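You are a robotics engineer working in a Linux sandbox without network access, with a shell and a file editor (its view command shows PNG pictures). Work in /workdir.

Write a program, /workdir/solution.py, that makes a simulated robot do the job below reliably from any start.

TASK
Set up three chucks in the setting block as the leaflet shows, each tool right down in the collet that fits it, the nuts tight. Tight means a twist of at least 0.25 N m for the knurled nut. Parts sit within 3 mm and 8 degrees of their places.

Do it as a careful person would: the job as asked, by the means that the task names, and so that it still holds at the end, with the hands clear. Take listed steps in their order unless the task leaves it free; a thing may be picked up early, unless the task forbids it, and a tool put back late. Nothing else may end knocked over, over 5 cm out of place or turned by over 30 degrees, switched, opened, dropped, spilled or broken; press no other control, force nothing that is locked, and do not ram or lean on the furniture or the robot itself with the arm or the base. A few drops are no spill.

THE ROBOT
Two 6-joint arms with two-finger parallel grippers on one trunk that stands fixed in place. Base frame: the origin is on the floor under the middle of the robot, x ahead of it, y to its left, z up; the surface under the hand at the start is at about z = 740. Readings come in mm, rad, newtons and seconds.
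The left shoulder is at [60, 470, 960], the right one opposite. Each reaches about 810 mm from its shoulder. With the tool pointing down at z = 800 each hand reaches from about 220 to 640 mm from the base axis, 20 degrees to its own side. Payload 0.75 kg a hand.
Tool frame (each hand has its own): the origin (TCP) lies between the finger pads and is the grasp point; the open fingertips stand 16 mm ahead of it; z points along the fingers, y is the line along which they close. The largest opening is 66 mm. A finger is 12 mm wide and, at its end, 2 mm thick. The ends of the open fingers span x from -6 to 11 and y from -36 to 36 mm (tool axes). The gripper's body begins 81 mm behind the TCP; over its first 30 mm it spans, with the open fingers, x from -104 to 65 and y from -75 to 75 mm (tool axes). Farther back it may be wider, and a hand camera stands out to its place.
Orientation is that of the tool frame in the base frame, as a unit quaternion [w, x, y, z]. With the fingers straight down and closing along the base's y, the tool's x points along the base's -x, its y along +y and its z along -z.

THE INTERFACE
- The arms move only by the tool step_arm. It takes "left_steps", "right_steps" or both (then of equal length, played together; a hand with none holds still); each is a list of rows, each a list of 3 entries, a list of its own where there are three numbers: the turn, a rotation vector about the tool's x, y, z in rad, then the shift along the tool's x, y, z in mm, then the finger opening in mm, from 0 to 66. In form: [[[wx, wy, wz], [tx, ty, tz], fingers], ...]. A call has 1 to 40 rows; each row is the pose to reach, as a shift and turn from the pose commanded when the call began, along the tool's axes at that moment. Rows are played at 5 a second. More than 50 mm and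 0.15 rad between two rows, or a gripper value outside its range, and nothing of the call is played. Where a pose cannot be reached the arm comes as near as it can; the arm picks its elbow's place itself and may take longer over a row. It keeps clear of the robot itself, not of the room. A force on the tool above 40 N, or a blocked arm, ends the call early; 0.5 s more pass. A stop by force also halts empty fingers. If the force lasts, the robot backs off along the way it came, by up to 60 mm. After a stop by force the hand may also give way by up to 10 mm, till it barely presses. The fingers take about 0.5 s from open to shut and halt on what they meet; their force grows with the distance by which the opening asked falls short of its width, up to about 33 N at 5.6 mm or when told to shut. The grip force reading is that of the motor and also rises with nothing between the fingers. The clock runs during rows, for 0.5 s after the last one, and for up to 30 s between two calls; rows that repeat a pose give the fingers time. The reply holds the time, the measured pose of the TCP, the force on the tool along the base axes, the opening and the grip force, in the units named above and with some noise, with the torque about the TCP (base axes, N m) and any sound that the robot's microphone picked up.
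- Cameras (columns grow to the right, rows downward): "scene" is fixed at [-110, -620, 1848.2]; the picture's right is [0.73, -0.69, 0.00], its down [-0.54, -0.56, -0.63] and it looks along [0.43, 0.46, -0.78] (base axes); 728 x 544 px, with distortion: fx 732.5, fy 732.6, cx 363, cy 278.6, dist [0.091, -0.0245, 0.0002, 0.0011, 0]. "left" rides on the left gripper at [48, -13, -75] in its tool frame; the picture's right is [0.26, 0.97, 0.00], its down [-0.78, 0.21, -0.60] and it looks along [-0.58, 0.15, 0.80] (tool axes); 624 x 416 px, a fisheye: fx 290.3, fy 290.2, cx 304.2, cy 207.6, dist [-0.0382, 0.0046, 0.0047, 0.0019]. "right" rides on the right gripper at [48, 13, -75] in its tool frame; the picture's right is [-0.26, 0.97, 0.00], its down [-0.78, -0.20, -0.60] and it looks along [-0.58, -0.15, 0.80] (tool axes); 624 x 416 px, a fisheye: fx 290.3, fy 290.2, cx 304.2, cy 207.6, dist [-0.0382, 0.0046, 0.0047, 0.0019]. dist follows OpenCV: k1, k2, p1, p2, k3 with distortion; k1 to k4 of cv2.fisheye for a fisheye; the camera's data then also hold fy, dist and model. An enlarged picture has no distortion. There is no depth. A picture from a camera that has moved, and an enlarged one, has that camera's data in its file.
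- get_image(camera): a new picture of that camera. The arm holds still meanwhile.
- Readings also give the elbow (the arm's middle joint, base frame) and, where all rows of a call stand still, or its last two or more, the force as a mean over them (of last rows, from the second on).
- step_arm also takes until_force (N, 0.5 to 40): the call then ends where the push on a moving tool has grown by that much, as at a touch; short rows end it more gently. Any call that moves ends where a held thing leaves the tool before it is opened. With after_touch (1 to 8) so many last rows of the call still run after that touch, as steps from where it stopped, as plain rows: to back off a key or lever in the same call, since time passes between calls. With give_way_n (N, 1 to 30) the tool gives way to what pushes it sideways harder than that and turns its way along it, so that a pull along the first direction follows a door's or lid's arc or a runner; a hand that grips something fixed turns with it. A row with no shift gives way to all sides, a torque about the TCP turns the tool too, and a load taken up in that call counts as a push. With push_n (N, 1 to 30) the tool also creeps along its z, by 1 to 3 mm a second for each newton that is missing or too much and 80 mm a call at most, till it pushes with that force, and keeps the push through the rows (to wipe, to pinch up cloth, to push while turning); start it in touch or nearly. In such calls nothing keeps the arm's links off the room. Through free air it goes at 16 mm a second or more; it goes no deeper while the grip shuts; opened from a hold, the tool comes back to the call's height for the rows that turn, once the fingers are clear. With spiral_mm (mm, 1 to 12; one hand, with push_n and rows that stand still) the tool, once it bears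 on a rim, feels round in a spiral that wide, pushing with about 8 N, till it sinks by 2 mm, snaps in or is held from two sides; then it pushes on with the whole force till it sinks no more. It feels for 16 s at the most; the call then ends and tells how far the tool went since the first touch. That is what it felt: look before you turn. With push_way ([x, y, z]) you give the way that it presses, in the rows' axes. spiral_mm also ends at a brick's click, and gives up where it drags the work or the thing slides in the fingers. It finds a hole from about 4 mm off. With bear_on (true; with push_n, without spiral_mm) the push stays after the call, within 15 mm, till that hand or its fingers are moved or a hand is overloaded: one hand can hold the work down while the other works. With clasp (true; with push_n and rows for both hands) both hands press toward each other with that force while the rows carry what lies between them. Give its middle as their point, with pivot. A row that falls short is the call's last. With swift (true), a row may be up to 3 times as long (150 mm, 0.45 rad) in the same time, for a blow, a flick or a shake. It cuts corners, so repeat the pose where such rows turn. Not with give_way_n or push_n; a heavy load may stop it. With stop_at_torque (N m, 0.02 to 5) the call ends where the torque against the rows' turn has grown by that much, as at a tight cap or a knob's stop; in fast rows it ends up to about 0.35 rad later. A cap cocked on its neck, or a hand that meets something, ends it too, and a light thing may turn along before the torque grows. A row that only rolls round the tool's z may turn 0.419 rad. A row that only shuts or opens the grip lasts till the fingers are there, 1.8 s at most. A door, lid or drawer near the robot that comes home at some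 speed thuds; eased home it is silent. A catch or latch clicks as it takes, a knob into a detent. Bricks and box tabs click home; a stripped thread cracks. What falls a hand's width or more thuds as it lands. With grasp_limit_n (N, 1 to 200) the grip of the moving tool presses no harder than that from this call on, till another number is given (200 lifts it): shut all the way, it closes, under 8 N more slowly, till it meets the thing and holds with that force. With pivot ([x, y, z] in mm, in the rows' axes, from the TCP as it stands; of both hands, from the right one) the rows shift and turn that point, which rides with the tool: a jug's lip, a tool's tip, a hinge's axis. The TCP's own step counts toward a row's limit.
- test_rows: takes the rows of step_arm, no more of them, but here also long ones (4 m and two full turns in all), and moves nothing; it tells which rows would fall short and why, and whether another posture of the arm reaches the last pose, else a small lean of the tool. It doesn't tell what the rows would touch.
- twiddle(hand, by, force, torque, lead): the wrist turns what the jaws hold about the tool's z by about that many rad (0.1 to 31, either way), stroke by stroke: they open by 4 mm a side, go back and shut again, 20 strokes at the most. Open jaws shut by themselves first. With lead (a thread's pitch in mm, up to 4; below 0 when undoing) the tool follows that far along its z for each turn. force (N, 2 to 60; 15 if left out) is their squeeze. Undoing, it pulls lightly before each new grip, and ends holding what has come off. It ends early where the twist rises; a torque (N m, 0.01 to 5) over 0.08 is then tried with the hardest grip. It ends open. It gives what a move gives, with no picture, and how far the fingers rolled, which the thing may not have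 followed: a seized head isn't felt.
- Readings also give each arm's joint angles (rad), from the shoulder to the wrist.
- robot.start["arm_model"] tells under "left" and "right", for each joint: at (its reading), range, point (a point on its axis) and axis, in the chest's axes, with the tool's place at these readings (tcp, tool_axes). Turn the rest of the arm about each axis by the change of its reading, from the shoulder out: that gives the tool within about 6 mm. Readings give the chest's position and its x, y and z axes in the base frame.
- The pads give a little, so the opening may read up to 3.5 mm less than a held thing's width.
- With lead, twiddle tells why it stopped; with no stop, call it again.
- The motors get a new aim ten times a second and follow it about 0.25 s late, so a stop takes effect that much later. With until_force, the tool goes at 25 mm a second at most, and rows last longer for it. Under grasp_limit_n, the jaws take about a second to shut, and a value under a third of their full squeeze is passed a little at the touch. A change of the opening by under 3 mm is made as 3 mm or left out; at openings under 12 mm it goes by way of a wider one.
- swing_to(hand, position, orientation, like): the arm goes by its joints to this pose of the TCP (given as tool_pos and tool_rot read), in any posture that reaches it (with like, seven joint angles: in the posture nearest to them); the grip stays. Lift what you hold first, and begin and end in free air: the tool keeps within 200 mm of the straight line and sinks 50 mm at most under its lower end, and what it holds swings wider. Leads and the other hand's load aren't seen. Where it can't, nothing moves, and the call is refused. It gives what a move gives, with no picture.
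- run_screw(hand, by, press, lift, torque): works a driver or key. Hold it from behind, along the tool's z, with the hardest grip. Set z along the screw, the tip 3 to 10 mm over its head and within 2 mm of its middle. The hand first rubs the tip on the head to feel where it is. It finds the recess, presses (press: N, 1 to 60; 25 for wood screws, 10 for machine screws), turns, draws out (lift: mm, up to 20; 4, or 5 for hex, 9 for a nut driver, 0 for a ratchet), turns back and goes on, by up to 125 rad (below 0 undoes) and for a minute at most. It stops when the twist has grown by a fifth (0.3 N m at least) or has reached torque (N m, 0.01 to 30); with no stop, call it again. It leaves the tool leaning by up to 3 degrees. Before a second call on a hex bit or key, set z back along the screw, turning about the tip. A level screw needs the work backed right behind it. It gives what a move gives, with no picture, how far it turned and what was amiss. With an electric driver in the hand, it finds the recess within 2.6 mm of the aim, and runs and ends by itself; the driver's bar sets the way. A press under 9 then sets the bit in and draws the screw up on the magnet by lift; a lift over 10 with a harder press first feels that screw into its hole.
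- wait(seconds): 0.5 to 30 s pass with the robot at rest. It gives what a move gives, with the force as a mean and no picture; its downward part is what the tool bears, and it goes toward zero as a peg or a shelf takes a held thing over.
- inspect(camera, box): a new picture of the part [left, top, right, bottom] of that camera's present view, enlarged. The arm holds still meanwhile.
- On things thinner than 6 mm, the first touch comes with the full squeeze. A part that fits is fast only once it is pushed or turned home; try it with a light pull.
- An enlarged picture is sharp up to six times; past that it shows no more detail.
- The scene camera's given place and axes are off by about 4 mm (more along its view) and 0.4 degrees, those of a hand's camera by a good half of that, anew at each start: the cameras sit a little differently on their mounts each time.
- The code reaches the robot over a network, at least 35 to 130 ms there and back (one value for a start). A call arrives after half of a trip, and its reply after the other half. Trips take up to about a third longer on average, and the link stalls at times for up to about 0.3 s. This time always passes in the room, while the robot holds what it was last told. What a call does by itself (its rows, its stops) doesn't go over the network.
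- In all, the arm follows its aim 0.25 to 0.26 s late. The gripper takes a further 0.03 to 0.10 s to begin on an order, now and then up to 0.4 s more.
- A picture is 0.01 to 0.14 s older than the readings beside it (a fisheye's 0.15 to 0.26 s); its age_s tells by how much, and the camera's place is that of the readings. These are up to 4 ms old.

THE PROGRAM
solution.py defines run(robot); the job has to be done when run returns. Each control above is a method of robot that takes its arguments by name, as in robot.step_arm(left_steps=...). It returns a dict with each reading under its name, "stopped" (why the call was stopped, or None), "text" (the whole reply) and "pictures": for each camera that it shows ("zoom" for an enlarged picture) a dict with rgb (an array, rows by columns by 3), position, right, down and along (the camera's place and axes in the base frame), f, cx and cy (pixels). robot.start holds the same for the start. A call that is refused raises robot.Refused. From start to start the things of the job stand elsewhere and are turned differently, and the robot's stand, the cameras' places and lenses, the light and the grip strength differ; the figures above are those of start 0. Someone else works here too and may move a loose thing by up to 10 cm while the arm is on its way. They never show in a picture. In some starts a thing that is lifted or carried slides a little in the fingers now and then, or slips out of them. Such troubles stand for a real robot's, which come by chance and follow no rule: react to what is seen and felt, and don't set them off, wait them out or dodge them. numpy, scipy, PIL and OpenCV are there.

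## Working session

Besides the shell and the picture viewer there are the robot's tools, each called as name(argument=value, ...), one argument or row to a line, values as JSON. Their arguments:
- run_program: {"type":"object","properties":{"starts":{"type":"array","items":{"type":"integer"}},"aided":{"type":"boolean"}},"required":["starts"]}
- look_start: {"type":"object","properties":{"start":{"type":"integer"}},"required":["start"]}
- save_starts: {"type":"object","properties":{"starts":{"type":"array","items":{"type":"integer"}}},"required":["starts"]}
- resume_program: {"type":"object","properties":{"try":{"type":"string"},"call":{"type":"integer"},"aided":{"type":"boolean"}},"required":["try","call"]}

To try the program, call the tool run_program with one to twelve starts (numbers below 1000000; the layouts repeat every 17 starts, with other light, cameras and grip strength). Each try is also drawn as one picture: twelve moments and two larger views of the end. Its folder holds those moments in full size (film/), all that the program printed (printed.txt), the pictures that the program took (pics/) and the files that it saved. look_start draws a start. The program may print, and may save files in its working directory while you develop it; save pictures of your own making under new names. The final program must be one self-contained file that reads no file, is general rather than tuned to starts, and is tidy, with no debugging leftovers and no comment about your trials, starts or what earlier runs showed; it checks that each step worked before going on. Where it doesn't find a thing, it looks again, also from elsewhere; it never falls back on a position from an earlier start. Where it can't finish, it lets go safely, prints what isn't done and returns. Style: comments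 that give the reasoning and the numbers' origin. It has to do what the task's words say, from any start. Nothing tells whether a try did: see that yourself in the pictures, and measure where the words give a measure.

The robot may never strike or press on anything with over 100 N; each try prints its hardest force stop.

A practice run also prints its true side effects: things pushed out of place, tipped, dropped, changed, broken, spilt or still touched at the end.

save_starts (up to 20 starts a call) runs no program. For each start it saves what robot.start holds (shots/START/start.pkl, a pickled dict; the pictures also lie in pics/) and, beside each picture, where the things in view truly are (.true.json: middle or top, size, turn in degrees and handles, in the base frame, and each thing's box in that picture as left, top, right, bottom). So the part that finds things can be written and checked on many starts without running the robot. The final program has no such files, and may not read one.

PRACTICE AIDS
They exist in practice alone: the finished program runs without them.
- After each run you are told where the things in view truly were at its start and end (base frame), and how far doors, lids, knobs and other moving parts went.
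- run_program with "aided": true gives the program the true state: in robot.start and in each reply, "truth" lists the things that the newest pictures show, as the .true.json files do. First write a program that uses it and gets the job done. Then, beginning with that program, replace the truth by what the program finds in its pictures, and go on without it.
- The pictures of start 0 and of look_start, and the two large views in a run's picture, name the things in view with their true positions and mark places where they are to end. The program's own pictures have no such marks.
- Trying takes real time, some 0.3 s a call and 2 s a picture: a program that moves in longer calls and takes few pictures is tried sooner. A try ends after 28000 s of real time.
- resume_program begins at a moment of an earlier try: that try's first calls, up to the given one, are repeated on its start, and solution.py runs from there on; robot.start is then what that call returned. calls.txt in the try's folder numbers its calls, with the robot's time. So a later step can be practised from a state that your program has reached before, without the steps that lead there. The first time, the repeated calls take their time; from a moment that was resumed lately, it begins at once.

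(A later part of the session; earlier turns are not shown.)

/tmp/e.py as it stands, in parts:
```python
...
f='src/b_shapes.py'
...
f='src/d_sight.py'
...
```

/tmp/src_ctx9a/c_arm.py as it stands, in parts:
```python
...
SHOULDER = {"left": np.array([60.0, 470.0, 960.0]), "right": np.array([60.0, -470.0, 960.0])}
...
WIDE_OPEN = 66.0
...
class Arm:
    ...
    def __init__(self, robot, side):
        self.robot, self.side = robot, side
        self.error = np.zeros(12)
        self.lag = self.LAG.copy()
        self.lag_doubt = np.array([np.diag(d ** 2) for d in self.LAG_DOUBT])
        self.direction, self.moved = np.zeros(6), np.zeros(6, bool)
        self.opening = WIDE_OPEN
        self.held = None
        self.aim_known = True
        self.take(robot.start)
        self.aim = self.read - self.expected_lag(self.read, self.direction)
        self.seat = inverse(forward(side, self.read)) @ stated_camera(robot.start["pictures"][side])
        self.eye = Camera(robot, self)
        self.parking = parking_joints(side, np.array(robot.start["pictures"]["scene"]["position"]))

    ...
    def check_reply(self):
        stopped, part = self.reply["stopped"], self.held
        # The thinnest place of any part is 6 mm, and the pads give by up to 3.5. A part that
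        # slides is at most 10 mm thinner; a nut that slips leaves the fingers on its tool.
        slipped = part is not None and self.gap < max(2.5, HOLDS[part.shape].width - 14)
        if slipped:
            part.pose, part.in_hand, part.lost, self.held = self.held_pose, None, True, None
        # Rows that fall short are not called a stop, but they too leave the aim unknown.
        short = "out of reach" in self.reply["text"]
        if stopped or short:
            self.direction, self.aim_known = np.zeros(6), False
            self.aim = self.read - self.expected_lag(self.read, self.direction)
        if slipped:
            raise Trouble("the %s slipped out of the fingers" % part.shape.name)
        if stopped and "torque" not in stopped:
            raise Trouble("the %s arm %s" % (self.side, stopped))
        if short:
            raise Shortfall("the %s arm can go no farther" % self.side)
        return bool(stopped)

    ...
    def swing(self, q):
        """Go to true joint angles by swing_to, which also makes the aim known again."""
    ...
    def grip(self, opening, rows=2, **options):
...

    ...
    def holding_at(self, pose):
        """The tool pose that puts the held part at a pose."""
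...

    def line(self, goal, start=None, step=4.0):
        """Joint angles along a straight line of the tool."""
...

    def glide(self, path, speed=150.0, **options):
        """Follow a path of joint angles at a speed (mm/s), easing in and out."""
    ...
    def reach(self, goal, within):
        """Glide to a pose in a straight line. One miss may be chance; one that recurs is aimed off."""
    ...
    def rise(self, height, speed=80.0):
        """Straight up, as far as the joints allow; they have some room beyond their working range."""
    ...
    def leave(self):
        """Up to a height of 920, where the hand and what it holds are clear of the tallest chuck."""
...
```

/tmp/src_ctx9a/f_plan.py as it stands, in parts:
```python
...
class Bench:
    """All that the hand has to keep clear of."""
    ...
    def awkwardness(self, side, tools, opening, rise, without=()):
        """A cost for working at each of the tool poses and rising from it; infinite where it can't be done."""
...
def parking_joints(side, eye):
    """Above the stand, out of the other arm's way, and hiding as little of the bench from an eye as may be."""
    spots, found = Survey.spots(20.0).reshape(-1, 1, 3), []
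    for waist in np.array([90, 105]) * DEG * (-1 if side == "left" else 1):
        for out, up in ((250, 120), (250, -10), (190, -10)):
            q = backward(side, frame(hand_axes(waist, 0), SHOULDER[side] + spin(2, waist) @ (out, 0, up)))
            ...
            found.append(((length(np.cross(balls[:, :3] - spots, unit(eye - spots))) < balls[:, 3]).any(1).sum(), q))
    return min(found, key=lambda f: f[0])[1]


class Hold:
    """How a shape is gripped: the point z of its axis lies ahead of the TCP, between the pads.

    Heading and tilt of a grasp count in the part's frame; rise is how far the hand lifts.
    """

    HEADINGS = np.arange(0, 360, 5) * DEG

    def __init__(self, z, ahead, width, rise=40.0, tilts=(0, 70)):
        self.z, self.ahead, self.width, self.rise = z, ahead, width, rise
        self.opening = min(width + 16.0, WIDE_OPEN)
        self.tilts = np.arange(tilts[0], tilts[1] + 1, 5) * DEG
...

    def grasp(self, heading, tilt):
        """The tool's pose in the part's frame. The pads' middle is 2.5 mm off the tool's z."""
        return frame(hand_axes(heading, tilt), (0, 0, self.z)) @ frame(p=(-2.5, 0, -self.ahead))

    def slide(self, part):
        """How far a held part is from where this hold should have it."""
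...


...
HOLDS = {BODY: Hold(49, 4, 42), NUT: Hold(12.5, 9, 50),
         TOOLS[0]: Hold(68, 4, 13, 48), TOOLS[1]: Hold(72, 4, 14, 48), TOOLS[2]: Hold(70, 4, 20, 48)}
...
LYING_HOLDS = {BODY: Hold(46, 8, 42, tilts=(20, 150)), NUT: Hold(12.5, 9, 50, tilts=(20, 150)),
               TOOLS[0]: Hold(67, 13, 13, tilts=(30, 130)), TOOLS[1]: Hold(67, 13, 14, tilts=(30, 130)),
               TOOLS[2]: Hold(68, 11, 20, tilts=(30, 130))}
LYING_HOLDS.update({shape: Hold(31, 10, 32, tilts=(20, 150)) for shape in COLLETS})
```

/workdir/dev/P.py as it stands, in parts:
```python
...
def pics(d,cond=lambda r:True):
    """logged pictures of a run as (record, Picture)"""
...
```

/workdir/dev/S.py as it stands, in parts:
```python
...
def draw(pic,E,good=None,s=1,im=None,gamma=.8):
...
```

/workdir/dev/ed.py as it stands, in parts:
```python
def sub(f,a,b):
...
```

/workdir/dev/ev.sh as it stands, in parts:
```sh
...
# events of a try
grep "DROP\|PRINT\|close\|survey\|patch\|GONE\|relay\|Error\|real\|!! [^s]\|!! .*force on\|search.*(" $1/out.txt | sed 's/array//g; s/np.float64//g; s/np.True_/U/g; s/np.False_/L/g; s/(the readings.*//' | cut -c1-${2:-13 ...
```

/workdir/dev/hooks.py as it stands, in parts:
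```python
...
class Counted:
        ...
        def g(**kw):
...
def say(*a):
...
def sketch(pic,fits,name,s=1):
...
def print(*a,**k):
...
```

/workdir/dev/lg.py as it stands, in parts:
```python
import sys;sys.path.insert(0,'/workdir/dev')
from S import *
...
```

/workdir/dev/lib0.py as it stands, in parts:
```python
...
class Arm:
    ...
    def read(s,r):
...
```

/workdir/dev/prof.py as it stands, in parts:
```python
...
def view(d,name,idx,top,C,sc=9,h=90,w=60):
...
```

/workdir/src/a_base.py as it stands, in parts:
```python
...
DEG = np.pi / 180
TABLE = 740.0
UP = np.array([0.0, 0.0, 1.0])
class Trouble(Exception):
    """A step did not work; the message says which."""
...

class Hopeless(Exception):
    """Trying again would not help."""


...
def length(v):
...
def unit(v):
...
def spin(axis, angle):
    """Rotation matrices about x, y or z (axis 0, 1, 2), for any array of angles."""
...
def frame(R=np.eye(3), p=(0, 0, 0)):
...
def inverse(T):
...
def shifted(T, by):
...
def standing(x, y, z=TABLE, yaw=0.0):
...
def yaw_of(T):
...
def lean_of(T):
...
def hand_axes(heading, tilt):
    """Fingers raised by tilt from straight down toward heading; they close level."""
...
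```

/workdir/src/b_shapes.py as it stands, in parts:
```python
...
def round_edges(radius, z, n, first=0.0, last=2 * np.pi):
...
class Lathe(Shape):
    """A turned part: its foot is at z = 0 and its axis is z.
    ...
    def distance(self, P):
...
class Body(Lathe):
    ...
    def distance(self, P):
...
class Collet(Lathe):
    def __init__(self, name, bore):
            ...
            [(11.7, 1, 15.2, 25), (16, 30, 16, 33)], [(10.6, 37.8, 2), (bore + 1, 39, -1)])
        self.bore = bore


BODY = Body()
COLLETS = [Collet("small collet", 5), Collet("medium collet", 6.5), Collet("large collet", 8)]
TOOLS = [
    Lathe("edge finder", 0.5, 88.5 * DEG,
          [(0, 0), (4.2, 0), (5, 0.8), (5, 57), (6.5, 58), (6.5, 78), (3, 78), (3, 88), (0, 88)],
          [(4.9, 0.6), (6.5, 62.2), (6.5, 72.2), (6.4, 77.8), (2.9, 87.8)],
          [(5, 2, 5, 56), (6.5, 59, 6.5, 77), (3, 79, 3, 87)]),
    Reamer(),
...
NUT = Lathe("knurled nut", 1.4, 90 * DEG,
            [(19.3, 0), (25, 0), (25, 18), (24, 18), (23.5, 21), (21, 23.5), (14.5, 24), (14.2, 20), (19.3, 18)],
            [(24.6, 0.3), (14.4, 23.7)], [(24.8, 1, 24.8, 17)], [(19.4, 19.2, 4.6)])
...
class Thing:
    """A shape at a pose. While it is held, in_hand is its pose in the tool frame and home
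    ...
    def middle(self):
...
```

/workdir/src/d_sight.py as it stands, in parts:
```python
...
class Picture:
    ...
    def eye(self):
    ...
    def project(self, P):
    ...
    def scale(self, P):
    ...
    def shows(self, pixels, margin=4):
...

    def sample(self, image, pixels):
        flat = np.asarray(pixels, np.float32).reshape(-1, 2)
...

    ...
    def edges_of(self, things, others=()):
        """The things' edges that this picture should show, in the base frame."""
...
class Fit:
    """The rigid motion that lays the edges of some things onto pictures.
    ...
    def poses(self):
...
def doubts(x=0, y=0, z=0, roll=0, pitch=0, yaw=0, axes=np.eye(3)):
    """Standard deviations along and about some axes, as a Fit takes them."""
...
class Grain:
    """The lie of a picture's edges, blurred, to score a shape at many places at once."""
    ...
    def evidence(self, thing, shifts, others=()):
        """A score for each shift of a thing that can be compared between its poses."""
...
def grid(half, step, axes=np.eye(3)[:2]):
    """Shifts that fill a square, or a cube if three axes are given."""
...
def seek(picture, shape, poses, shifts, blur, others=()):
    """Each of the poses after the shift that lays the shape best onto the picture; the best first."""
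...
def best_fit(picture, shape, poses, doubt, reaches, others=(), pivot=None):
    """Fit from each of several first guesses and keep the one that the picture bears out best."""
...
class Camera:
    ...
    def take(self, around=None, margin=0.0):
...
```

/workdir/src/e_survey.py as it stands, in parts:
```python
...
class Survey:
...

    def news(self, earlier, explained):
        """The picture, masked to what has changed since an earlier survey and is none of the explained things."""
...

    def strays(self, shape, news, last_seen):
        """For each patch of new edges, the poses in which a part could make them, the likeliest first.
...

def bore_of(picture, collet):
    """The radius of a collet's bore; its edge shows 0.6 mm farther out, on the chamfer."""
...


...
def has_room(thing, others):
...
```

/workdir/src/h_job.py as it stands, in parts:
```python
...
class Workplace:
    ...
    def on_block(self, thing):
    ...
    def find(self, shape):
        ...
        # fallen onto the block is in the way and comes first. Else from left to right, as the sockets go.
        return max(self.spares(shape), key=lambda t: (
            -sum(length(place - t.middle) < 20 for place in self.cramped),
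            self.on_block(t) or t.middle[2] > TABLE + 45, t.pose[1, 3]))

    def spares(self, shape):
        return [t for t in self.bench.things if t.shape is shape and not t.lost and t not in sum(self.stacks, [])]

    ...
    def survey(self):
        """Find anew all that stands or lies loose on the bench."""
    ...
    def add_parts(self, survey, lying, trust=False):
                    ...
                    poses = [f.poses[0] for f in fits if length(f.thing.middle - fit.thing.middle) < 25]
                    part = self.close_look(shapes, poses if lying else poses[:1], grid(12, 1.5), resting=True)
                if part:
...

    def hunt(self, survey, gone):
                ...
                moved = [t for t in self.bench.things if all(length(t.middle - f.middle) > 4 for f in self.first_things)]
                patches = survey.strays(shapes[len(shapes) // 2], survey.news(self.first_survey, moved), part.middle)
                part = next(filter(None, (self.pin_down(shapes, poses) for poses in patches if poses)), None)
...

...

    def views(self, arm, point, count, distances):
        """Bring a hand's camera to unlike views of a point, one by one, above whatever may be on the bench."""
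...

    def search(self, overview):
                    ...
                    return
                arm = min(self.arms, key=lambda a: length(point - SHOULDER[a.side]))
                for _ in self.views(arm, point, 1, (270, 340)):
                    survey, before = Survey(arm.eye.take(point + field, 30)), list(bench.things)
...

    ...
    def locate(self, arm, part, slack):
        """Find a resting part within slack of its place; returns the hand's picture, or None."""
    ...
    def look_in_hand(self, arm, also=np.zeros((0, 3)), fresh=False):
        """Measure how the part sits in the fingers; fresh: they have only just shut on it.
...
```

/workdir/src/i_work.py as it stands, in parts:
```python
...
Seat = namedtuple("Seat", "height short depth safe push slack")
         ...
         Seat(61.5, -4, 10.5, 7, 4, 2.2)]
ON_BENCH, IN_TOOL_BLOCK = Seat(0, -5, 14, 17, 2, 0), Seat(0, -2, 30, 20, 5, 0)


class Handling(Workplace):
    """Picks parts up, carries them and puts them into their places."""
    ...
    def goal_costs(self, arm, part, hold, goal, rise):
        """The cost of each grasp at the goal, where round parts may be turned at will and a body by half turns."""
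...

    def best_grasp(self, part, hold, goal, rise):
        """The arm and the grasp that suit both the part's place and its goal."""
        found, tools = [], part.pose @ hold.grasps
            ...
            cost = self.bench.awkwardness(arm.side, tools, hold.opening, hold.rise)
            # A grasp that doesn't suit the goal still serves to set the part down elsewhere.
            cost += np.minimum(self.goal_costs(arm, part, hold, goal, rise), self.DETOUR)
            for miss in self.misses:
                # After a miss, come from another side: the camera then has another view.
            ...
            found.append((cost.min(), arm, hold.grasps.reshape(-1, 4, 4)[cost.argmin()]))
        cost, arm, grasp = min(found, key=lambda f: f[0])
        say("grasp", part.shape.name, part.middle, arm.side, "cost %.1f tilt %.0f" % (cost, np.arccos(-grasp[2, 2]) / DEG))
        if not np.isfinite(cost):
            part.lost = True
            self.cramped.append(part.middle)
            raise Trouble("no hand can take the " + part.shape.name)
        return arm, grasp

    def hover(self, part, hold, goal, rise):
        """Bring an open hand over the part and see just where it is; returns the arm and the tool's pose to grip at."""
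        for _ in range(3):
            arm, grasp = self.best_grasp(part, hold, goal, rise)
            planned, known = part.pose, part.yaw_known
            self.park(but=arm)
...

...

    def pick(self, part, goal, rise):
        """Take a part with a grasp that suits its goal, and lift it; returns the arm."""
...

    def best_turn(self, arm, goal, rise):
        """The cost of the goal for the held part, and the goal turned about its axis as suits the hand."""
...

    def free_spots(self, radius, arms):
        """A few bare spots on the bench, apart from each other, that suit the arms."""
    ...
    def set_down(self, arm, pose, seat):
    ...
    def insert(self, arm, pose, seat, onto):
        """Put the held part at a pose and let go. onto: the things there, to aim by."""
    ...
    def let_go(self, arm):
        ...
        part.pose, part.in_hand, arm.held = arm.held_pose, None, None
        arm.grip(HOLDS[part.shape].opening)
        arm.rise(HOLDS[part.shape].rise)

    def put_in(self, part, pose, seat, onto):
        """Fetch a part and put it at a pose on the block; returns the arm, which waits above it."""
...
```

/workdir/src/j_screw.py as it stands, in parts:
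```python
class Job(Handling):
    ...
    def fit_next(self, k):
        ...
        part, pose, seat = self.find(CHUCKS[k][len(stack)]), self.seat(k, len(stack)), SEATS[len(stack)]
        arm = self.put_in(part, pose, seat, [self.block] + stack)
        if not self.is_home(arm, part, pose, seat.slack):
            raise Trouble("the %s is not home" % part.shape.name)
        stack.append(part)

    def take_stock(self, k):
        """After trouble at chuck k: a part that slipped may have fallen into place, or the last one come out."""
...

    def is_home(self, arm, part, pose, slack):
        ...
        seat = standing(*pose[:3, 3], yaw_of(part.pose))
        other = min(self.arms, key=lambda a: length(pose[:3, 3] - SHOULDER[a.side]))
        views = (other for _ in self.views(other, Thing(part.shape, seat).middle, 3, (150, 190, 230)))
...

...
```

View /tmp/m.png

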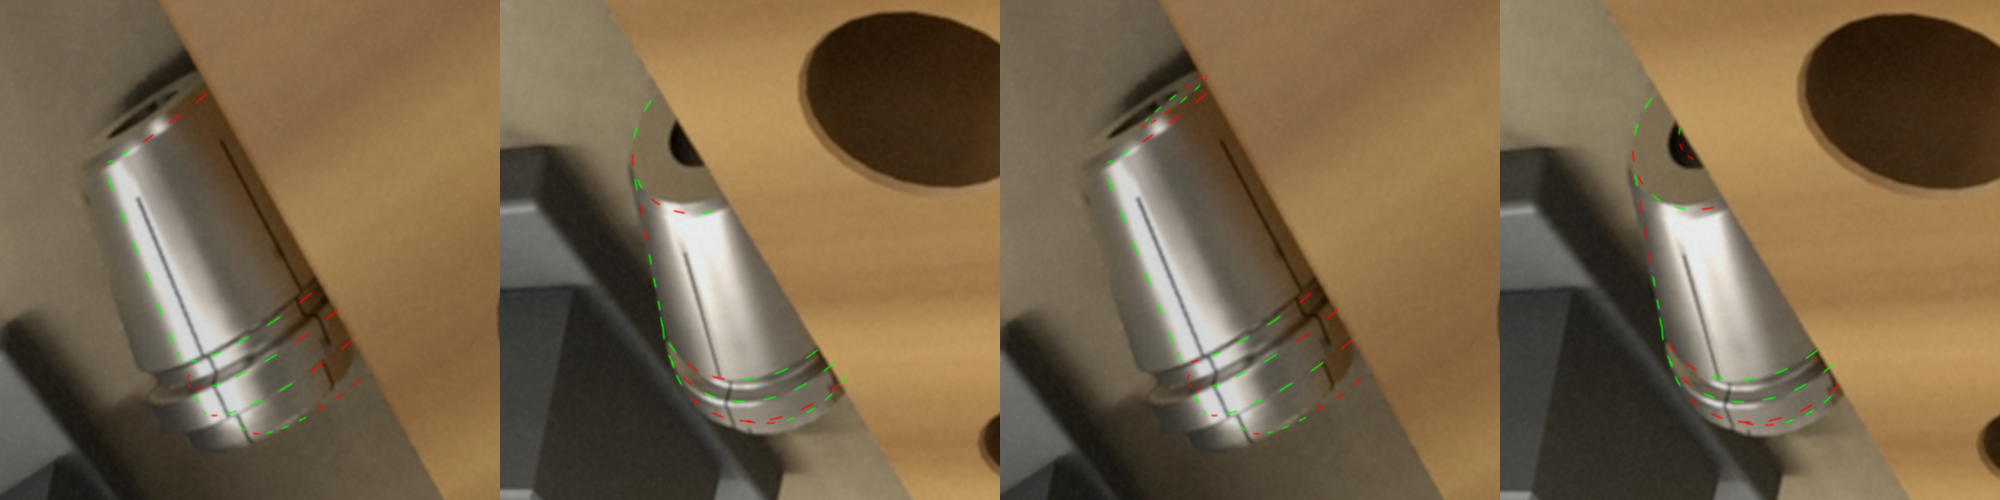

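```bash
cd /workdir; cp -r src /tmp/src_ctx10a; cat > /tmp/e15.py <<'E'
import sys;sys.path.insert(0,'/workdir/dev')
from ed import sub
# --- hunt from several views
sub('src/d_sight.py','''    def sample(self, image, pixels):''','''    def without(self, things, mask=1):
        """A copy in which nothing is sought where the things show, nor outside a mask."""
        picture = copy(self)
        picture.mask = np.ones(self.rgb.shape[:2], np.uint8) * mask
        for thing in things:
            outline = cv2.convexHull(np.int32(self.project(thing.points).clip(-9999, 9999)))
            cv2.fillConvexPoly(picture.mask, outline, 0)
            cv2.polylines(picture.mask, [outline], True, 0, 9)
        return picture

    def sample(self, image, pixels):''')
s=open('/workdir/src/e_survey.py').read()
a=s.index('    def news(self');b=s.index('def bore_of')
s=s[:a]+'''    def patches(self, earlier, explained, last_seen):
        """Spots with edges that are new since an earlier survey and none of the explained things; the likeliest first."""
        changed = length(cv2.GaussianBlur(self.picture.soft - earlier.picture.soft, (0, 0), 1.5)) > 0.07
        # Slivers come from the parked arms, which never stop at quite the same place.
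        changed = cv2.dilate(cv2.morphologyEx(np.uint8(changed), cv2.MORPH_OPEN, np.ones((5, 5))), np.ones((9, 9)))
        news, spots = self.picture.without(explained, changed), self.spots(2.0) + 25 * UP
        pixels = news.project(spots)
        edgy = np.float32(length(news.sample(Grain(news, 0.5).lie, pixels)) > 0.35) * news.shows(pixels)
        # Most parts come to rest within a hand's length of where they fell.
        near = 1 / (1 + (length((spots - last_seen)[..., :2]) / 150) ** 2)
        for _ in range(5):
            mass = cv2.GaussianBlur(edgy, (0, 0), 8)
            if mass.max() < 0.04:
                return
            spot = spots.reshape(-1, 3)[np.argmax(mass * near * (mass >= 0.04))]
            edgy *= length(spots - spot) > 45
            say("patch", spot, mass.max())
            yield spot


def fallen_poses(pictures, shape, spot, half, things):
    """The poses, within half of a spot, in which a fallen part suits some pictures; the best first.

    It may rest on or against anything, so it is tried in every direction, as low as the things there allow.
    """
    step = 2.5
    marks, levels = np.arange(-half - 55, half + 56, step), np.arange(0, 90, 2.0)
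    P = np.stack(np.meshgrid(marks + spot[0], marks + spot[1], levels + TABLE - 3, indexing="ij"), -1)
    # Only what is well inside a thing counts, as its place is known to a few mm.
    floor = TABLE + ((Bench(things).distance(P.reshape(-1, 3)).reshape(P.shape[:3]) < -2.5) * levels).max(-1)
    grains = [Grain(p.without([t for t in things if isinstance(t.shape, Lathe)]), 1.3 * p.scale(spot)) for p in pictures]
    flat = grid(half, step)[length(grid(half, step)) < half]
    # Steps of direction that move the part's ends by 5 mm.
    angle, found = 5 / np.hypot(shape.radius, shape.height / 2), []
    for lean in np.linspace(0, np.pi, 1 + 2 * round(np.pi / angle / 2)):
        for R in spin(2, np.linspace(0, 2 * np.pi, 1 + int(2 * np.pi * np.sin(lean) / angle), False)) @ spin(1, lean):
            points = (shape.points - shape.height / 2 * UP) @ R.T
            i, j = np.rint((flat[:, None, :2] + points[:, :2] - marks[0]) / step).astype(int).T
            shifts = flat + ((floor[i, j].T - points[:, 2]).max(1) - spot[2])[:, None] * UP
            thing = Thing(shape, frame(R, spot - R[:, 2] * shape.height / 2))
            scores = sum(g.evidence(thing, shifts) / np.sqrt(g.blur) for g in grains)
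            found.append((scores.max(), shifted(thing.pose, shifts[scores.argmax()])))
    return [pose for _, pose in sorted(found, key=lambda f: -f[0])]


def joint_fit(pictures, part, others):
    """A part as several pictures show it, and how many of its edges are found and in view.

    The hand's place is known to a mm or two, so each picture then gets to shift it by that much.
    """
    part = Fit(pictures, [part], doubts(2, 2, 2, 0.05, 0.05, 0.05), (3, 2, 1.5, 1), others).thing
    fits = [Fit([p], [part], doubts(1, 1, 1, 0.01, 0.01, 0.01), (1.5, 1, 0.6, 0.5), others) for p in pictures]
    return part, sum(f.good for f in fits), sum(f.seen for f in fits)


'''+s[b:]
open('/workdir/src/e_survey.py','w').write(s)
s=open('/workdir/src/h_job.py').read()
a=s.index('                patches = survey.strays(');b=s.index('    def views(self')
s=s[:a]+'''                spots = chain(survey.patches(self.first_survey, moved, part.middle), [np.r_[part.middle[:2], TABLE + 25]])
                part = next(filter(None, (self.pin_down(shapes, spot) for spot in spots)), None)
                if part is None:
                    break
                self.bench.things.append(part)

    def pin_down(self, shapes, spot):
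        """Find a fallen part near a spot in three of a hand's pictures; one would leave its depth and lean in doubt."""
        typical, things, arm = shapes[len(shapes) // 2], self.bench.things, self.nearest_arm(spot)
        half = 25 + typical.height / 2
        pictures = [arm.eye.take(spot[None], half + 30) for _ in self.views(arm, spot, 3, (190, 220, 260, 320))]
        if not pictures:
            return None

        def best(parts):
            return max((joint_fit(pictures, t, things) for t in parts), key=lambda f: f[1] ** 2 / (f[2] + 20))

        part = best(Thing(typical, pose) for pose in fallen_poses(pictures, typical, spot, half, things)[:25])[0]
        part, good, seen = best(Thing(shape, part.pose) for shape in shapes)
        say("pin", part.shape.name, part.middle, round(lean_of(part.pose) / DEG), good, seen)
        # Where there is no part, other things' edges make up to two fifths of a fit.
        return self.settled(part, pictures) if good > 0.5 * seen + 5 else None

    def close_look(self, shapes, poses):
        """Try the scene camera's guesses at a part on a hand's pictures; returns the part that they bear out."""
        typical, things = shapes[len(shapes) // 2], self.bench.things
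        middles = np.array([Thing(typical, pose).middle for pose in poses])
        arm, lean = self.nearest_arm(middles[0]), 0.006 if lean_of(poses[0]) < DEG else 0.05
        doubt, reaches = doubts(2, 2, 2, lean, lean, lean), (3, 2, 1.5, 1, 0.6, 0.5)
        for _ in self.views(arm, np.median(middles, 0), 2, (190, 220, 260, 320)):
            picture = arm.eye.take(middles, typical.height / 2 + 20)
            guesses = seek(picture, typical, poses, grid(12, 1.5), 1.0)[:15]
            pose = best_fit(picture, typical, guesses, doubt, reaches, things).poses[0]
            fit = max((Fit([picture], [Thing(s, pose)], doubt, reaches, things) for s in shapes), key=lambda f: f.good)
            say("close", fit.thing.shape.name, fit.thing.middle, round(lean_of(fit.thing.pose) / DEG), fit.good, fit.seen)
            sketch(picture, [fit], "close")
            part = self.settled(fit.thing, [picture]) if fit.share > 0.6 and fit.good > 20 else None
            if part:
                return part
        return None

    def settled(self, part, pictures):
        """A part that a hand's pictures show, if it can be there; one that stands on the bench is set plumb."""
        if part.points[:, 2].min() < TABLE - 6 or not has_room(part, self.bench.things):
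            return None
        if part.shape in COLLETS and part.upright:
            part.bore = bore_of(max(pictures, key=lambda p: unit(p.eye - part.middle)[2]), part)
        if lean_of(part.pose) < 6 * DEG and part.pose[2, 3] < TABLE + 5:
            part.pose = standing(*part.middle[:2], TABLE, yaw_of(part.pose))
        return part

    def nearest_arm(self, point):
        return min(self.arms, key=lambda arm: length(point - SHOULDER[arm.side]))

'''+s[b:]
open('/workdir/src/h_job.py','w').write(s)
sub('src/h_job.py','self.close_look(shapes, poses if lying else poses[:1], grid(12, 1.5), resting=True)','self.close_look(shapes, poses if lying else poses[:1])')
sub('src/h_job.py','''arm = min(self.arms, key=lambda a: length(point - SHOULDER[a.side]))
                for _''','''arm = self.nearest_arm(point)
                for _''')
sub('src/j_screw.py','other = min(self.arms, key=lambda a: length(pose[:3, 3] - SHOULDER[a.side]))','other = self.nearest_arm(pose[:3, 3])')
sub('src/b_shapes.py','''        self.bore = bore

''','''        self.bore = bore

    def edges(self, eye):
        """From below, the bore's other mouth shows too."""
        return np.concatenate([super().edges(eye)] + [round_edges(self.bore, 0, 12)] * int(eye[2] < 0))

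''')
E
python3 /tmp/e15.py; cat > dev/tfall.py <<'E'
from P import *
CASES=[('038_start46',(235,237),[BODY],(505,9,765)),('038_start46',(250,252),[BODY],(507,-11,765)),('038_start48',(332,334),COLLETS,(453,39,765)),('038_start48',(469,471),COLLETS,(451,39,765)),
 ('038_start46',(131,134),[BODY],(441,-37,765)),('038_start46',(137,139),[BODY],(449,21,765)),('038_start48',(353,355),COLLETS,(445,-167,765)),('038_start48',(342,344),COLLETS,(371,25,765)),('038_start47',(287,289),COLLETS,(515,111,765)),('038_start46',(246,248),[BODY],(483,-93,765)),('039_start53',(420,422),[TOOLS[1]],(503,-61,765)),
 ('039_start52',(449,451),[TOOLS[1]],(377,-109,765)),('039_start52',(453,455),[TOOLS[1]],(429,-129,765)),('039_start52',(458,460),[TOOLS[1]],(399,-67,765))]
if __name__=='__main__':
    ims=[]
    for d,ns,shapes,spot in CASES[int(sys.argv[1])::2]:
        RP=list(pics('/workdir/runs/'+d,lambda r:r['n'] in ns and r['cam']!='scene'));ps=[p for r,p in RP];things=RP[0][0]['T'];t0=time.time();shape=shapes[len(shapes)//2]
        F=fallen_poses(ps,shape,np.array(spot,float),25+shape.height/2,things);t1=time.time()
        fits=[joint_fit(ps,Thing(shape,p),things) for p in F[:25]];key=lambda f:f[1]**2/(f[2]+20)
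        k=max(range(25),key=lambda k:key(fits[k]));part,g,s=max((joint_fit(ps,Thing(x,fits[k][0].pose),things) for x in shapes),key=key)
        print(d,ns,len(F),'rank',k,part.shape.name,part.middle,part.pose[:3,2],g,s,'%.2f'%(g/s),has_room(part,things),'%.0f %.0f s'%(t1-t0,time.time()-t1),flush=True)
E
cd dev; (python3 tfall.py 0 > /tmp/o0 2>&1 &  python3 tfall.py 1 > /tmp/o1 2>&1; wait); cat /tmp/o0 /tmp/o1
```

```text
038_start46 (235, 237) 760 rank 0 chuck body [496.18   6.54 761.  ] [ 0.41  0.91 -0.05] 148 223 0.66 True 16 2 s
038_start48 (332, 334) 335 rank 7 medium collet [454.41  35.36 756.86] [-0.07  0.92  0.39] 51 119 0.43 True 3 2 s
038_start46 (131, 134) 760 rank 0 chuck body [454.52  18.13 761.38] [0.13 0.96 0.23] 84 207 0.41 True 15 1 s
038_start48 (353, 355) 335 rank 17 large collet [ 474.99 -170.18  810.22] [-0.99 -0.03 -0.16] 49 179 0.27 True 3 1 s
038_start47 (287, 289) 335 rank 5 medium collet [548.36  82.2  831.2 ] [-0.64  0.31 -0.7 ] 65 157 0.41 True 3 1 s
039_start53 (420, 422) 1175 rank 16 reamer [498.77 -65.31 796.92] [0.05 0.03 1.  ] 102 160 0.64 True 26 1 s
039_start52 (453, 455) 1175 rank 12 reamer [ 497.77 -123.94  765.66] [-0.45  0.82  0.35] 30 144 0.21 True 26 1 s
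038_start46 (250, 252) 760 rank 0 chuck body [496.38   6.87 760.66] [ 0.41  0.91 -0.05] 145 219 0.66 True 15 2 s
038_start48 (469, 471) 335 rank 15 small collet [459.7   32.94 754.69] [-0.36  0.91  0.19] 54 118 0.46 True 3 2 s
038_start46 (137, 139) 760 rank 0 chuck body [456.67  16.28 760.38] [0.01 0.96 0.28] 148 200 0.74 True 15 1 s
038_start48 (342, 344) 335 rank 6 large collet [406.45  33.96 778.1 ] [ 0.33  0.77 -0.54] 35 161 0.22 True 3 1 s
038_start46 (246, 248) 760 rank 5 chuck body [538.43 -74.53 830.37] [ 0.74  0.57 -0.36] 51 232 0.22 True 14 2 s
039_start52 (449, 451) 1175 rank 22 reamer [ 397.02 -141.63  743.3 ] [-0.94  0.34  0.01] 45 63 0.71 True 25 1 s
039_start52 (458, 460) 1175 rank 11 reamer [ 402.44 -139.89  747.15] [-0.94  0.35 -0.  ] 32 97 0.33 True 27 1 s
```

```bash
cd /workdir/dev; cat > /tmp/t1.py <<'E'
import sys;sys.path.insert(0,'/workdir/dev')
from tfall import *
RP=list(pics('/workdir/runs/038_start48',lambda r:r['n'] in (332,334) and r['cam']!='scene'));ps=[p for r,p in RP];things=RP[0][0]['T']
shape=COLLETS[1];spot=np.array([453,39,765.])
F=fallen_poses(ps,shape,spot,45,things)
ev=lambda T,sh=np.zeros((1,3)):[float((g.evidence(Thing(shape,T),sh)/np.sqrt(g.blur)).max().round(2)) for g in grains]
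grains=[Grain(p.without([t for t in things if isinstance(t.shape,Lathe)]),1.3*p.scale(spot)) for p in ps]
for k,T in enumerate(F):
    if k<12 or T[:3,2]@[.98,-.12,.16]>.95:print(k,Thing(shape,T).middle,T[:3,2],ev(T))
T=standing(460,37.5,TABLE,-7*DEG)@shape.lying
print(ev(T),ev(T,grid(2,.5)));p,g,s=joint_fit(ps,Thing(COLLETS[0],T),things);print(p.middle,p.pose[:3,2],g,s)
cv2.imwrite('/tmp/m.png',np.hstack([draw(q,q.edges_of([p],things),im=np.uint8(np.clip(np.dstack([length(g.lie)*255]*3)*.7+q.rgb*.5,0,255))) for q,g in zip(ps,grains)])[...,::-1])
E
python3 /tmp/t1.py
```

```text
0 [456.75  30.25 754.93] [0.   0.98 0.2 ] [1.95, 0.86]
1 [456.75  30.25 755.65] [0.05 1.   0.  ] [2.01, 0.62]
2 [459.25  30.25 754.93] [-0.19  0.96  0.2 ] [1.7, 0.92]
3 [459.25  30.25 755.65] [-0.14  0.99  0.  ] [1.97, 0.48]
4 [454.25  17.75 760.24] [ 0.14  0.82 -0.56] [0.98, 1.54]
5 [456.75  35.25 757.84] [-0.29  0.88  0.38] [1.39, 1.06]
6 [456.75  17.75 759.43] [ 0.29  0.88 -0.38] [0.93, 1.56]
7 [454.25  35.25 757.84] [-0.1   0.92  0.38] [1.51, 0.94]
8 [461.75  17.75 759.43] [ 0.1   0.92 -0.38] [1.1, 1.3]
9 [461.75  17.75 760.24] [-0.05  0.83 -0.56] [0.79, 1.34]
10 [454.25  30.25 754.93] [0.19 0.96 0.2 ] [1.7, 0.69]
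11 [461.75  20.25 759.52] [ 0.    0.98 -0.2 ] [0.91, 0.98]
25 [461.75  37.75 754.93] [0.98 0.   0.2 ] [0.87, 1.2]
28 [461.75  37.75 754.93] [ 0.96 -0.19  0.2 ] [0.61, 1.38]
58 [456.75  35.25 755.65] [ 0.98 -0.19  0.  ] [0.99, 0.6]
61 [459.25  32.75 754.93] [ 0.91 -0.38  0.2 ] [0.84, 0.68]
64 [459.25  37.75 755.65] [1. 0. 0.] [0.87, 0.71]
85 [461.75  40.25 757.84] [ 0.9  -0.19  0.38] [0.34, 1.08]
104 [456.75  35.25 755.65] [ 0.93 -0.37  0.  ] [0.74, 0.66]
105 [461.75  37.75 757.84] [0.92 0.   0.38] [0.58, 0.76]
207 [461.75  35.25 754.93] [0.96 0.19 0.2 ] [0.62, 0.56]
[0.67, 1.25] [1.07, 1.58]
[460.62  38.3  755.17] [ 0.98 -0.08  0.17] 72 113
```

```bash
cd /workdir/dev; sed -i 's/F\[:25\]/F[:120]/; s/range(25)/range(120)/' tfall.py; (python3 tfall.py 0 > /tmp/o0 2>&1 &  python3 tfall.py 1 > /tmp/o1 2>&1; wait); cat /tmp/o0 /tmp/o1
```

```text
038_start46 (235, 237) 760 rank 0 chuck body [496.18   6.54 761.  ] [ 0.41  0.91 -0.05] 148 223 0.66 True 15 7 s
038_start48 (332, 334) 335 rank 25 small collet [461.52  37.84 754.67] [ 0.98 -0.04  0.2 ] 68 113 0.60 True 3 6 s
038_start46 (131, 134) 760 rank 0 chuck body [454.52  18.13 761.38] [0.13 0.96 0.23] 84 207 0.41 True 17 7 s
038_start48 (353, 355) 335 rank 55 medium collet [ 483.52 -184.01  823.66] [ 0.43 -0.01  0.9 ] 55 160 0.34 True 3 6 s
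038_start47 (287, 289) 335 rank 118 small collet [538.84  74.74 835.29] [-0.68  0.46 -0.57] 72 164 0.44 True 3 6 s
039_start53 (420, 422) 1175 rank 16 reamer [498.77 -65.31 796.92] [0.05 0.03 1.  ] 102 160 0.64 True 30 5 s
039_start52 (453, 455) 1175 rank 37 reamer [ 395.98 -143.96  745.4 ] [-0.94  0.35 -0.  ] 60 68 0.88 True 31 5 s
038_start46 (250, 252) 760 rank 0 chuck body [496.38   6.87 760.66] [ 0.41  0.91 -0.05] 145 219 0.66 True 15 8 s
038_start48 (469, 471) 335 rank 40 large collet [461.29  38.08 754.94] [ 0.98 -0.06  0.18] 71 113 0.63 True 3 8 s
038_start46 (137, 139) 760 rank 0 chuck body [456.67  16.28 760.38] [0.01 0.96 0.28] 148 200 0.74 True 16 6 s
038_start48 (342, 344) 335 rank 118 small collet [371.77  34.51 770.83] [ 0.54 -0.16  0.83] 50 160 0.31 True 3 5 s
038_start46 (246, 248) 760 rank 69 chuck body [476.24 -39.11 809.4 ] [ 0.45  0.74 -0.5 ] 76 223 0.34 True 15 8 s
039_start52 (449, 451) 1175 rank 22 reamer [ 397.02 -141.63  743.3 ] [-0.94  0.34  0.01] 45 63 0.71 True 27 4 s
039_start52 (458, 460) 1175 rank 11 reamer [ 402.44 -139.89  747.15] [-0.94  0.35 -0.  ] 32 97 0.33 True 31 4 s
```

```bash
cd /workdir; cat > /tmp/e16.py <<'E'
import sys;sys.path.insert(0,'/workdir/dev')
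from ed import sub
sub('src/h_job.py','half, things)[:25])[0]','half, things)[:120])[0]')
sub('src/h_job.py',"make up to two fifths of a fit","make up to 45 % of a fit")
sub('src/f_plan.py','''    Heading and tilt of a grasp count in the part's frame; rise is how far the hand lifts.
    """
''','''    Heading and tilt of a grasp count in the part's frame; with a roll of a quarter turn the
    pads lie on its ends. rise: how far the hand lifts. spare: how much wider it opens.
    """
''')
sub('src/f_plan.py','''tilts=(0, 70)):
        self.z, self.ahead, self.width, self.rise = z, ahead, width, rise
        self.opening = min(width + 16.0, WIDE_OPEN)''','''tilts=(0, 70), roll=0.0, spare=16.0):
        self.z, self.ahead, self.width, self.rise, self.roll = z, ahead, width, rise, roll
        self.opening = min(width + spare, WIDE_OPEN)''')
sub('src/f_plan.py','frame(hand_axes(heading, tilt), (0, 0, self.z))','frame(hand_axes(heading, tilt) @ spin(2, self.roll), (0, 0, self.z))')
sub('src/f_plan.py','''LYING_HOLDS.update({shape: Hold(31, 10, 32, tilts=(20, 150)) for shape in COLLETS})
''','''LYING_HOLDS.update({shape: Hold(31, 10, 32, tilts=(20, 150)) for shape in COLLETS})


def makeshift_holds(shape):
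    """Any hold that may get a part out of a cramped place: narrowly opened, all along it, and by its ends."""
    ahead, holds = LYING_HOLDS[shape].ahead, []
    for z in np.arange(7, shape.height - 4, 6):
        # The pads meet what is widest within 9 mm; where that is a step's brink, they would slip off it.
        ring = round_edges(1, 0, 1)[0, 0] * np.arange(0, shape.radius + 1, 0.25)[:, None]
        near, far = ((length(ring) * (Lathe.distance(shape, ring + (z + span[:, None, None]) * UP) < 0)).max()
                     for span in (np.arange(-3, 4), np.arange(-9, 10)))
        if far < near + 1.1:
            holds.append(Hold(z, max(ahead, 19.5 - far), 2 * far, tilts=(0, 180), spare=9))
    if shape.height < 50:
        holds += [Hold(shape.height / 2, ahead, shape.height, tilts=(90, 90), roll=a * DEG, spare=9) for a in (-90, 90)]
    return holds
''')
E
python3 /tmp/e16.py; cd dev; python3 -c "
from S import *
for s in [BODY,NUT,COLLETS[1]]+TOOLS:print(s.name,[(h.z,round(h.ahead,1),round(h.width,1)) for h in makeshift_holds(s)])" | sed 's/np.float64//g;s/np.int64//g'
```

```text
chuck body [((7.0), 8, (25.0)), ((13.0), 8, (25.0)), ((19.0), 8, (25.0)), ((31.0), 8, (42.0)), ((37.0), 8, (42.0)), ((43.0), 8, (42.0)), ((49.0), 8, (42.0)), ((55.0), 8, (42.0))]
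knurled nut [((7.0), 9, (50.0)), ((13.0), 9, (50.0)), ((19.0), 9, (50.0)), ((12.0), 9, (24.0)), ((12.0), 9, (24.0))]
medium collet [((7.0), 10, (27.5)), ((13.0), 10, (29.5)), ((19.0), 10, (30.5)), ((25.0), 10, (32.0)), ((31.0), 10, (32.0)), ((20.0), 10, (40.0)), ((20.0), 10, (40.0))]
edge finder [((7.0), (14.5), (10.0)), ((13.0), (14.5), (10.0)), ((19.0), (14.5), (10.0)), ((25.0), (14.5), (10.0)), ((31.0), (14.5), (10.0)), ((37.0), (14.5), (10.0)), ((43.0), (14.5), (10.0)), ((55.0), 13, (13.0)), ((61.0), 13, (13.0)), ((67.0), 13, (13.0)), ((73.0), 13, (13.0)), ((79.0), 13, (13.0))]
reamer [((7.0), 13, (13.0)), ((13.0), 13, (13.0)), ((19.0), 13, (13.0)), ((25.0), 13, (13.0)), ((31.0), 13, (13.0)), ((37.0), 13, (13.0)), ((43.0), 13, (13.0)), ((49.0), 13, (14.0)), ((55.0), 13, (14.0)), ((61.0), 13, (14.0)), ((67.0), 13, (14.0)), ((73.0), 13, (14.0)), ((79.0), 13, (14.0)), ((85.0), 13, (14.0)), ((91.0), 13, (14.0))]
test bar [((7.0), (11.5), (16.0)), ((13.0), (11.5), (16.0)), ((19.0), (11.5), (16.0)), ((25.0), (11.5), (16.0)), ((31.0), (11.5), (16.0)), ((37.0), (11.5), (16.0)), ((43.0), (11.5), (16.0)), ((55.0), 11, (20.0)), ((61.0), 11, (20.0)), ((67.0), 11, (20.0)), ((73.0), 11, (20.0)), ((79.0), 11, (20.0))]
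```

```bash
cd /workdir; cat > /tmp/e17.py <<'E'
import sys;sys.path.insert(0,'/workdir/dev')
from ed import sub
s=open('/workdir/src/f_plan.py').read()
a=s.index('\n\ndef makeshift_holds')
s=s[:a]+'''# Heights and widths at which a part can be taken for want of room, just to get it into the open.
WAISTS = {BODY: [(8, 25), (18, 25), (37, 42), (46, 42), (61, 37.6)], NUT: [(12.5, 50)],
          TOOLS[0]: [(z, 10) for z in (8, 20, 32, 44)] + [(62, 13), (74, 13)],
          TOOLS[1]: [(z, 13) for z in (8, 20, 32, 44)] + [(60, 14), (74, 14), (88, 14)],
          TOOLS[2]: [(z, 16) for z in (8, 20, 32, 44)] + [(62, 20), (76, 20)]}
WAISTS.update({shape: [(8, 27), (19, 30), (31, 32)] for shape in COLLETS})


def makeshift_holds(shape):
    """Narrowly opened, from any side; a short part can also be taken by its ends."""
    ahead = LYING_HOLDS[shape].ahead
    holds = [Hold(z, max(ahead, 19.5 - width / 2), width, tilts=(0, 180), spare=9) for z, width in WAISTS[shape]]
    return holds + [Hold(shape.height / 2, ahead, shape.height, tilts=(90, 90), roll=roll, spare=9)
                    for roll in (-np.pi / 2, np.pi / 2) if shape.height < 50]

'''
open('/workdir/src/f_plan.py','w').write(s)
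sub('src/a_base.py','''class Hopeless(Exception):''','''class Cramped(Trouble):
    """There is no room for a hand at a part."""


class Hopeless(Exception):''')
sub('src/c_arm.py','''        self.held = None
        self.aim_known = True''','''        self.held = self.hold = None
        self.aim_known = True''')
sub('src/c_arm.py','HOLDS[part.shape].width - 14','self.hold.width - 14')
sub('src/i_work.py','''ON_BENCH, IN_TOOL_BLOCK = Seat(0, -5, 14, 17, 2, 0), Seat(0, -2, 30, 20, 5, 0)''','''ON_BENCH, IN_TOOL_BLOCK = Seat(0, -5, 14, 17, 2, 0), Seat(0, -2, 30, 20, 5, 0)
# A part that is held far from its middle may have swung down by most of its length.
BY_FEEL = Seat(0, -5, 70, 80, 3.5, 0)''')
sub('src/i_work.py','''        """The arm and the grasp that suit both the part's place and its goal."""''','''        """The cost, the arm and the grasp that suit both the part's place and its goal, if it has one."""''')
sub('src/i_work.py','''            # A grasp that doesn't suit the goal still serves to set the part down elsewhere.
            cost += np.minimum(self.goal_costs(arm, part, hold, goal, rise), self.DETOUR)
''','''            if goal is not None:
                # A grasp that doesn't suit the goal still serves to set the part down elsewhere.
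                cost += np.minimum(self.goal_costs(arm, part, hold, goal, rise), self.DETOUR)
''')
sub('src/i_work.py','''        cost, arm, grasp = min(found, key=lambda f: f[0])
        say("grasp", part.shape.name, part.middle, arm.side, "cost %.1f tilt %.0f" % (cost, np.arccos(-grasp[2, 2]) / DEG))
        if not np.isfinite(cost):
            part.lost = True
            self.cramped.append(part.middle)
            raise Trouble("no hand can take the " + part.shape.name)
        return arm, grasp
''','''        return min(found, key=lambda f: f[0])
''')
sub('src/i_work.py','def best_grasp(self, part, hold, goal, rise):','def best_grasp(self, part, hold, goal=None, rise=0.0):')
sub('src/i_work.py','''            arm, grasp = self.best_grasp(part, hold, goal, rise)
''','''            cost, arm, grasp = self.best_grasp(part, hold, goal, rise)
            say("grasp", part.shape.name, part.middle, arm.side, "cost %.1f tilt %.0f" % (cost, np.arccos(-grasp[2, 2]) / DEG), hold.z, hold.roll)
            if not np.isfinite(cost):
                raise Cramped("no hand can take the %s where it is" % part.shape.name)
''')
s=open('/workdir/src/i_work.py').read()
a=s.index('    def pick(self');b=s.index('    def best_turn')
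s=s[:a]+'''    def grab(self, part, hold, goal=None, rise=0.0):
        """Shut a hand on a part, with a grasp that suits its goal; returns the arm."""
        arm, tool = self.hover(part, hold, goal, rise)
        # It counts as a miss until the part is up.
        self.misses.append(tool)
        if length((tool - arm.pose)[:2, 3]) > 4:
            arm.glide(arm.line(shifted(tool, hold.rise * UP)), speed=60)
        arm.glide(arm.line(tool), speed=60)
        before = part.middle
        self.locate(arm, part, 3)
        tool = shifted(tool, part.middle - before)
        if length((tool - arm.pose)[:3, 3]) > 2.5:
            arm.reach(tool, 2.5)
        arm.grip(0)
        say("gap", arm.gap, arm.squeeze)
        # The pads give by up to 3.5 mm; a makeshift hold may also be on the flats of a shank.
        if not (-9 if goal is None else -4.5) < arm.gap - hold.width < 2:
            part.lost = True
            raise Trouble("the fingers did not close on the " + part.shape.name)
        part.in_hand, part.home, arm.held, arm.hold = inverse(arm.pose) @ part.pose, part.pose, part, hold
        return arm

    def pick(self, part, goal, rise):
        """Take a part and lift it, and see that it has come along; returns the arm."""
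        hold = (HOLDS if part.upright else LYING_HOLDS)[part.shape]
        arm = self.grab(part, hold, goal, rise)
        self.look_in_hand(arm, fresh=True)
        part.home = part.pose
        arm.rise(rise - 20 if self.on_block(part) else hold.rise)
        if self.look_in_hand(arm) is None or hold.slide(part) > 10:
            raise Trouble("the %s has slid in the fingers" % part.shape.name)
        self.misses.pop()
        return arm

    def dislodge(self, part):
        """Take a cramped part by any hold that there is room for, and leave it on a free spot, leaning as it did."""
        # The farther from its middle it is held, the likelier it is to swing.
        hold = min(makeshift_holds(part.shape),
                   key=lambda h: self.best_grasp(part, h)[0] + abs(h.z - part.shape.height / 2) / 15)
        arm = self.grab(part, hold)
        grounded = shifted(part.pose, -np.r_[part.middle[:2], part.points[:, 2].min()])
        spots = np.reshape(self.free_spots(part.shape.height / 2 + 30, [arm]), (-1, 1, 3))
        poses = frame(spin(2, Hold.HEADINGS), spots + np.zeros((len(Hold.HEADINGS), 3))).reshape(-1, 4, 4) @ grounded
        cost = self.bench.awkwardness(arm.side, arm.holding_at(poses), hold.opening, BY_FEEL.depth + 30)
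        if not np.isfinite(cost).any():
            raise Trouble("no free spot for the " + part.shape.name)
        arm.leave()
        part.home = poses[cost.argmin()]
        say("dislodge", hold.z, hold.roll, cost.min(), part.home[:3, 3])
        self.set_down(arm, part.home, BY_FEEL)

'''+s[b:]
open('/workdir/src/i_work.py','w').write(s)
sub('src/i_work.py','''        arm.grip(HOLDS[part.shape].opening)
        arm.rise(HOLDS[part.shape].rise)''','''        arm.grip(arm.hold.opening)
        arm.rise(HOLDS[part.shape].rise)''')
sub('src/j_screw.py','''        arm = self.put_in(part, pose, seat, [self.block] + stack)
''','''        try:
            arm = self.put_in(part, pose, seat, [self.block] + stack)
        except Cramped:
            self.make_room(part)
            raise
''')
sub('src/j_screw.py','''    def take_stock(self, k):''','''    def make_room(self, part):
        """A cramped part first waits for others like it, which may be what is in the way; then it is moved."""
        times = self.times_cramped(part)
        self.cramped.append(part.middle)
        if times > 4:
            raise Hopeless("there is no room for a hand at the " + part.shape.name)
        try:
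            if times or len(self.spares(part.shape)) == 1:
                self.dislodge(part)
        finally:
            # Either way it is looked at anew, in case its pose was mistaken.
            part.lost = True

    def take_stock(self, k):''')
sub('src/h_job.py','''        return max(self.spares(shape), key=lambda t: (
            -sum(length(place - t.middle) < 20 for place in self.cramped),
            self.on_block(t) or t.middle[2] > TABLE + 45, t.pose[1, 3]))
''','''        return max(self.spares(shape), key=lambda t: (
            -self.times_cramped(t), self.on_block(t) or t.middle[2] > TABLE + 45, t.pose[1, 3]))

    def times_cramped(self, part):
        return sum(length(place - part.middle) < 20 for place in self.cramped)
''')
E
python3 /tmp/e17.py; python3 dev/build.py; cd dev; cat > /tmp/t2.py <<'E'
import sys;sys.path.insert(0,'/workdir/dev')
from P import *
class A:
    def __init__(s,side):s.side=side
def test(d,n,shape,pose=None):
    r=[r for r,p in pics('/workdir/runs/'+d,lambda r:r['n']>=n and r['n']<n+12)][-1];things=r['T']
    J=Handling.__new__(Handling);J.arms=[A('right'),A('left')];J.misses=[]
    if pose is None:part=[t for t in things if t.shape is shape and not t.upright][0]
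    else:part=Thing(shape,pose);things=things+[part]
    J.bench=Bench(things);t0=time.time()
    print(d,part.middle,round(lean_of(part.pose)/DEG),'usual',J.best_grasp(part,LYING_HOLDS[shape])[0],[(h.z,round(h.roll),round(float(J.best_grasp(part,h)[0]),1)) for h in makeshift_holds(shape)],round(time.time()-t0))
def lie(shape,m,a):
    a=unit(np.array(a,float));R=spin(2,np.arctan2(a[1],a[0]))@spin(1,np.arccos(a[2]));return frame(R,np.array(m)-a*shape.height/2)
test('039_start52',449,TOOLS[1],lie(TOOLS[1],(396.5,-144.4,746),(-.94,.35,0)))
test('038_start48',332,COLLETS[0],lie(COLLETS[0],(461,38,754.7),(.98,-.08,.17)))
test('038_start46',235,BODY,lie(BODY,(496.2,6.6,761),(.41,.91,-.05)))
test('038_start48',200,BODY,lie(BODY,(350.6,-128.9,759.4),(-.6,-.8,0)))
E
python3 /tmp/t2.py; grep -h "close\|no hand" ../runs/038_start45/out.txt | tail -3
```

```text
039_start52 [ 396.5 -144.4  746. ] 90 usual inf [(8, 0, 1.5), (20, 0, 1.9), (32, 0, inf), (44, 0, inf), (60, 0, inf), (74, 0, 1.7), (88, 0, 1.5)] 3
038_start48 [461.   38.  754.7] 80 usual inf [(8, 0, inf), (19, 0, inf), (31, 0, inf), (np.float64(20.0), -2, 4.5), (np.float64(20.0), 2, 4.0)] 2
038_start46 [496.2   6.6 761. ] 93 usual 1.6618444537941675 [(8, 0, inf), (18, 0, inf), (37, 0, inf), (46, 0, 2.4), (61, 0, inf)] 3
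038_start48 [ 350.6 -128.9  759.4] 90 usual inf [(8, 0, inf), (18, 0, inf), (37, 0, inf), (46, 0, inf), (61, 0, inf)] 3
[431 1295] close reamer [ 496.03 -341.92  790.46] 0 58 75
[433 1305] close chuck body [499.78 -23.55 770.64] 179 92 117
[433 1305] PRINT T3: no hand can take the chuck body
```

```bash
cd /workdir/dev; sed -i '/^test(/d' /tmp/t2.py; cat >> /tmp/t2.py <<'E'
test('038_start48',208,BODY)
test('038_start45',422,BODY,lie(BODY,(499.8,-23.5,772),(0,0.01,-1)))
E
python3 /tmp/t2.py; sed -n '/^\[207 /,/^\[225 /p' ../runs/038_start48/out.txt | cut -c1-120 | head
```

```text
038_start48 [ 352.43 -129.09  801.82] 88 usual 0.22049571894409364 [(8, 0, 1.3), (18, 0, 1.5), (37, 0, 1.5), (46, 0, 1.5), (61, 0, inf)] 5
038_start45 [499.8 -23.5 772. ] 179 usual 5.2863601515246375 [(8, 0, 0.7), (18, 0, 0.7), (37, 0, 2.1), (46, 0, 4.8), (61, 0, inf)] 3
[207 447] close chuck body [ 350.61 -128.86  759.41] 89 79 116
[207 447] bores [5.65 6.15]
[207 447] survey [('tool blo', 528.0, -298.0), ('chuck bl', 485.0, 83.0), ('knurled ', 319.0, -100.0), ('small co', 337.
[207 447] grasp chuck body [ 350.61 -128.86  759.41] right cost 1.4 tilt 60
[209 455] locate chuck body [ 1.38 -0.35  1.18] 77 108
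[209 455] yaw 63 0.456 0.365
[209 455] grasp chuck body [ 351.7  -129.15  760.74] right cost 8.3 tilt 110
[213 462] locate chuck body [ 0.45 -0.83 -0.81] 75 107
[213 462] yaw 60 0.404 0.373
[215 464] locate chuck body [-0.01  0.17 -0.48] 72 97
```

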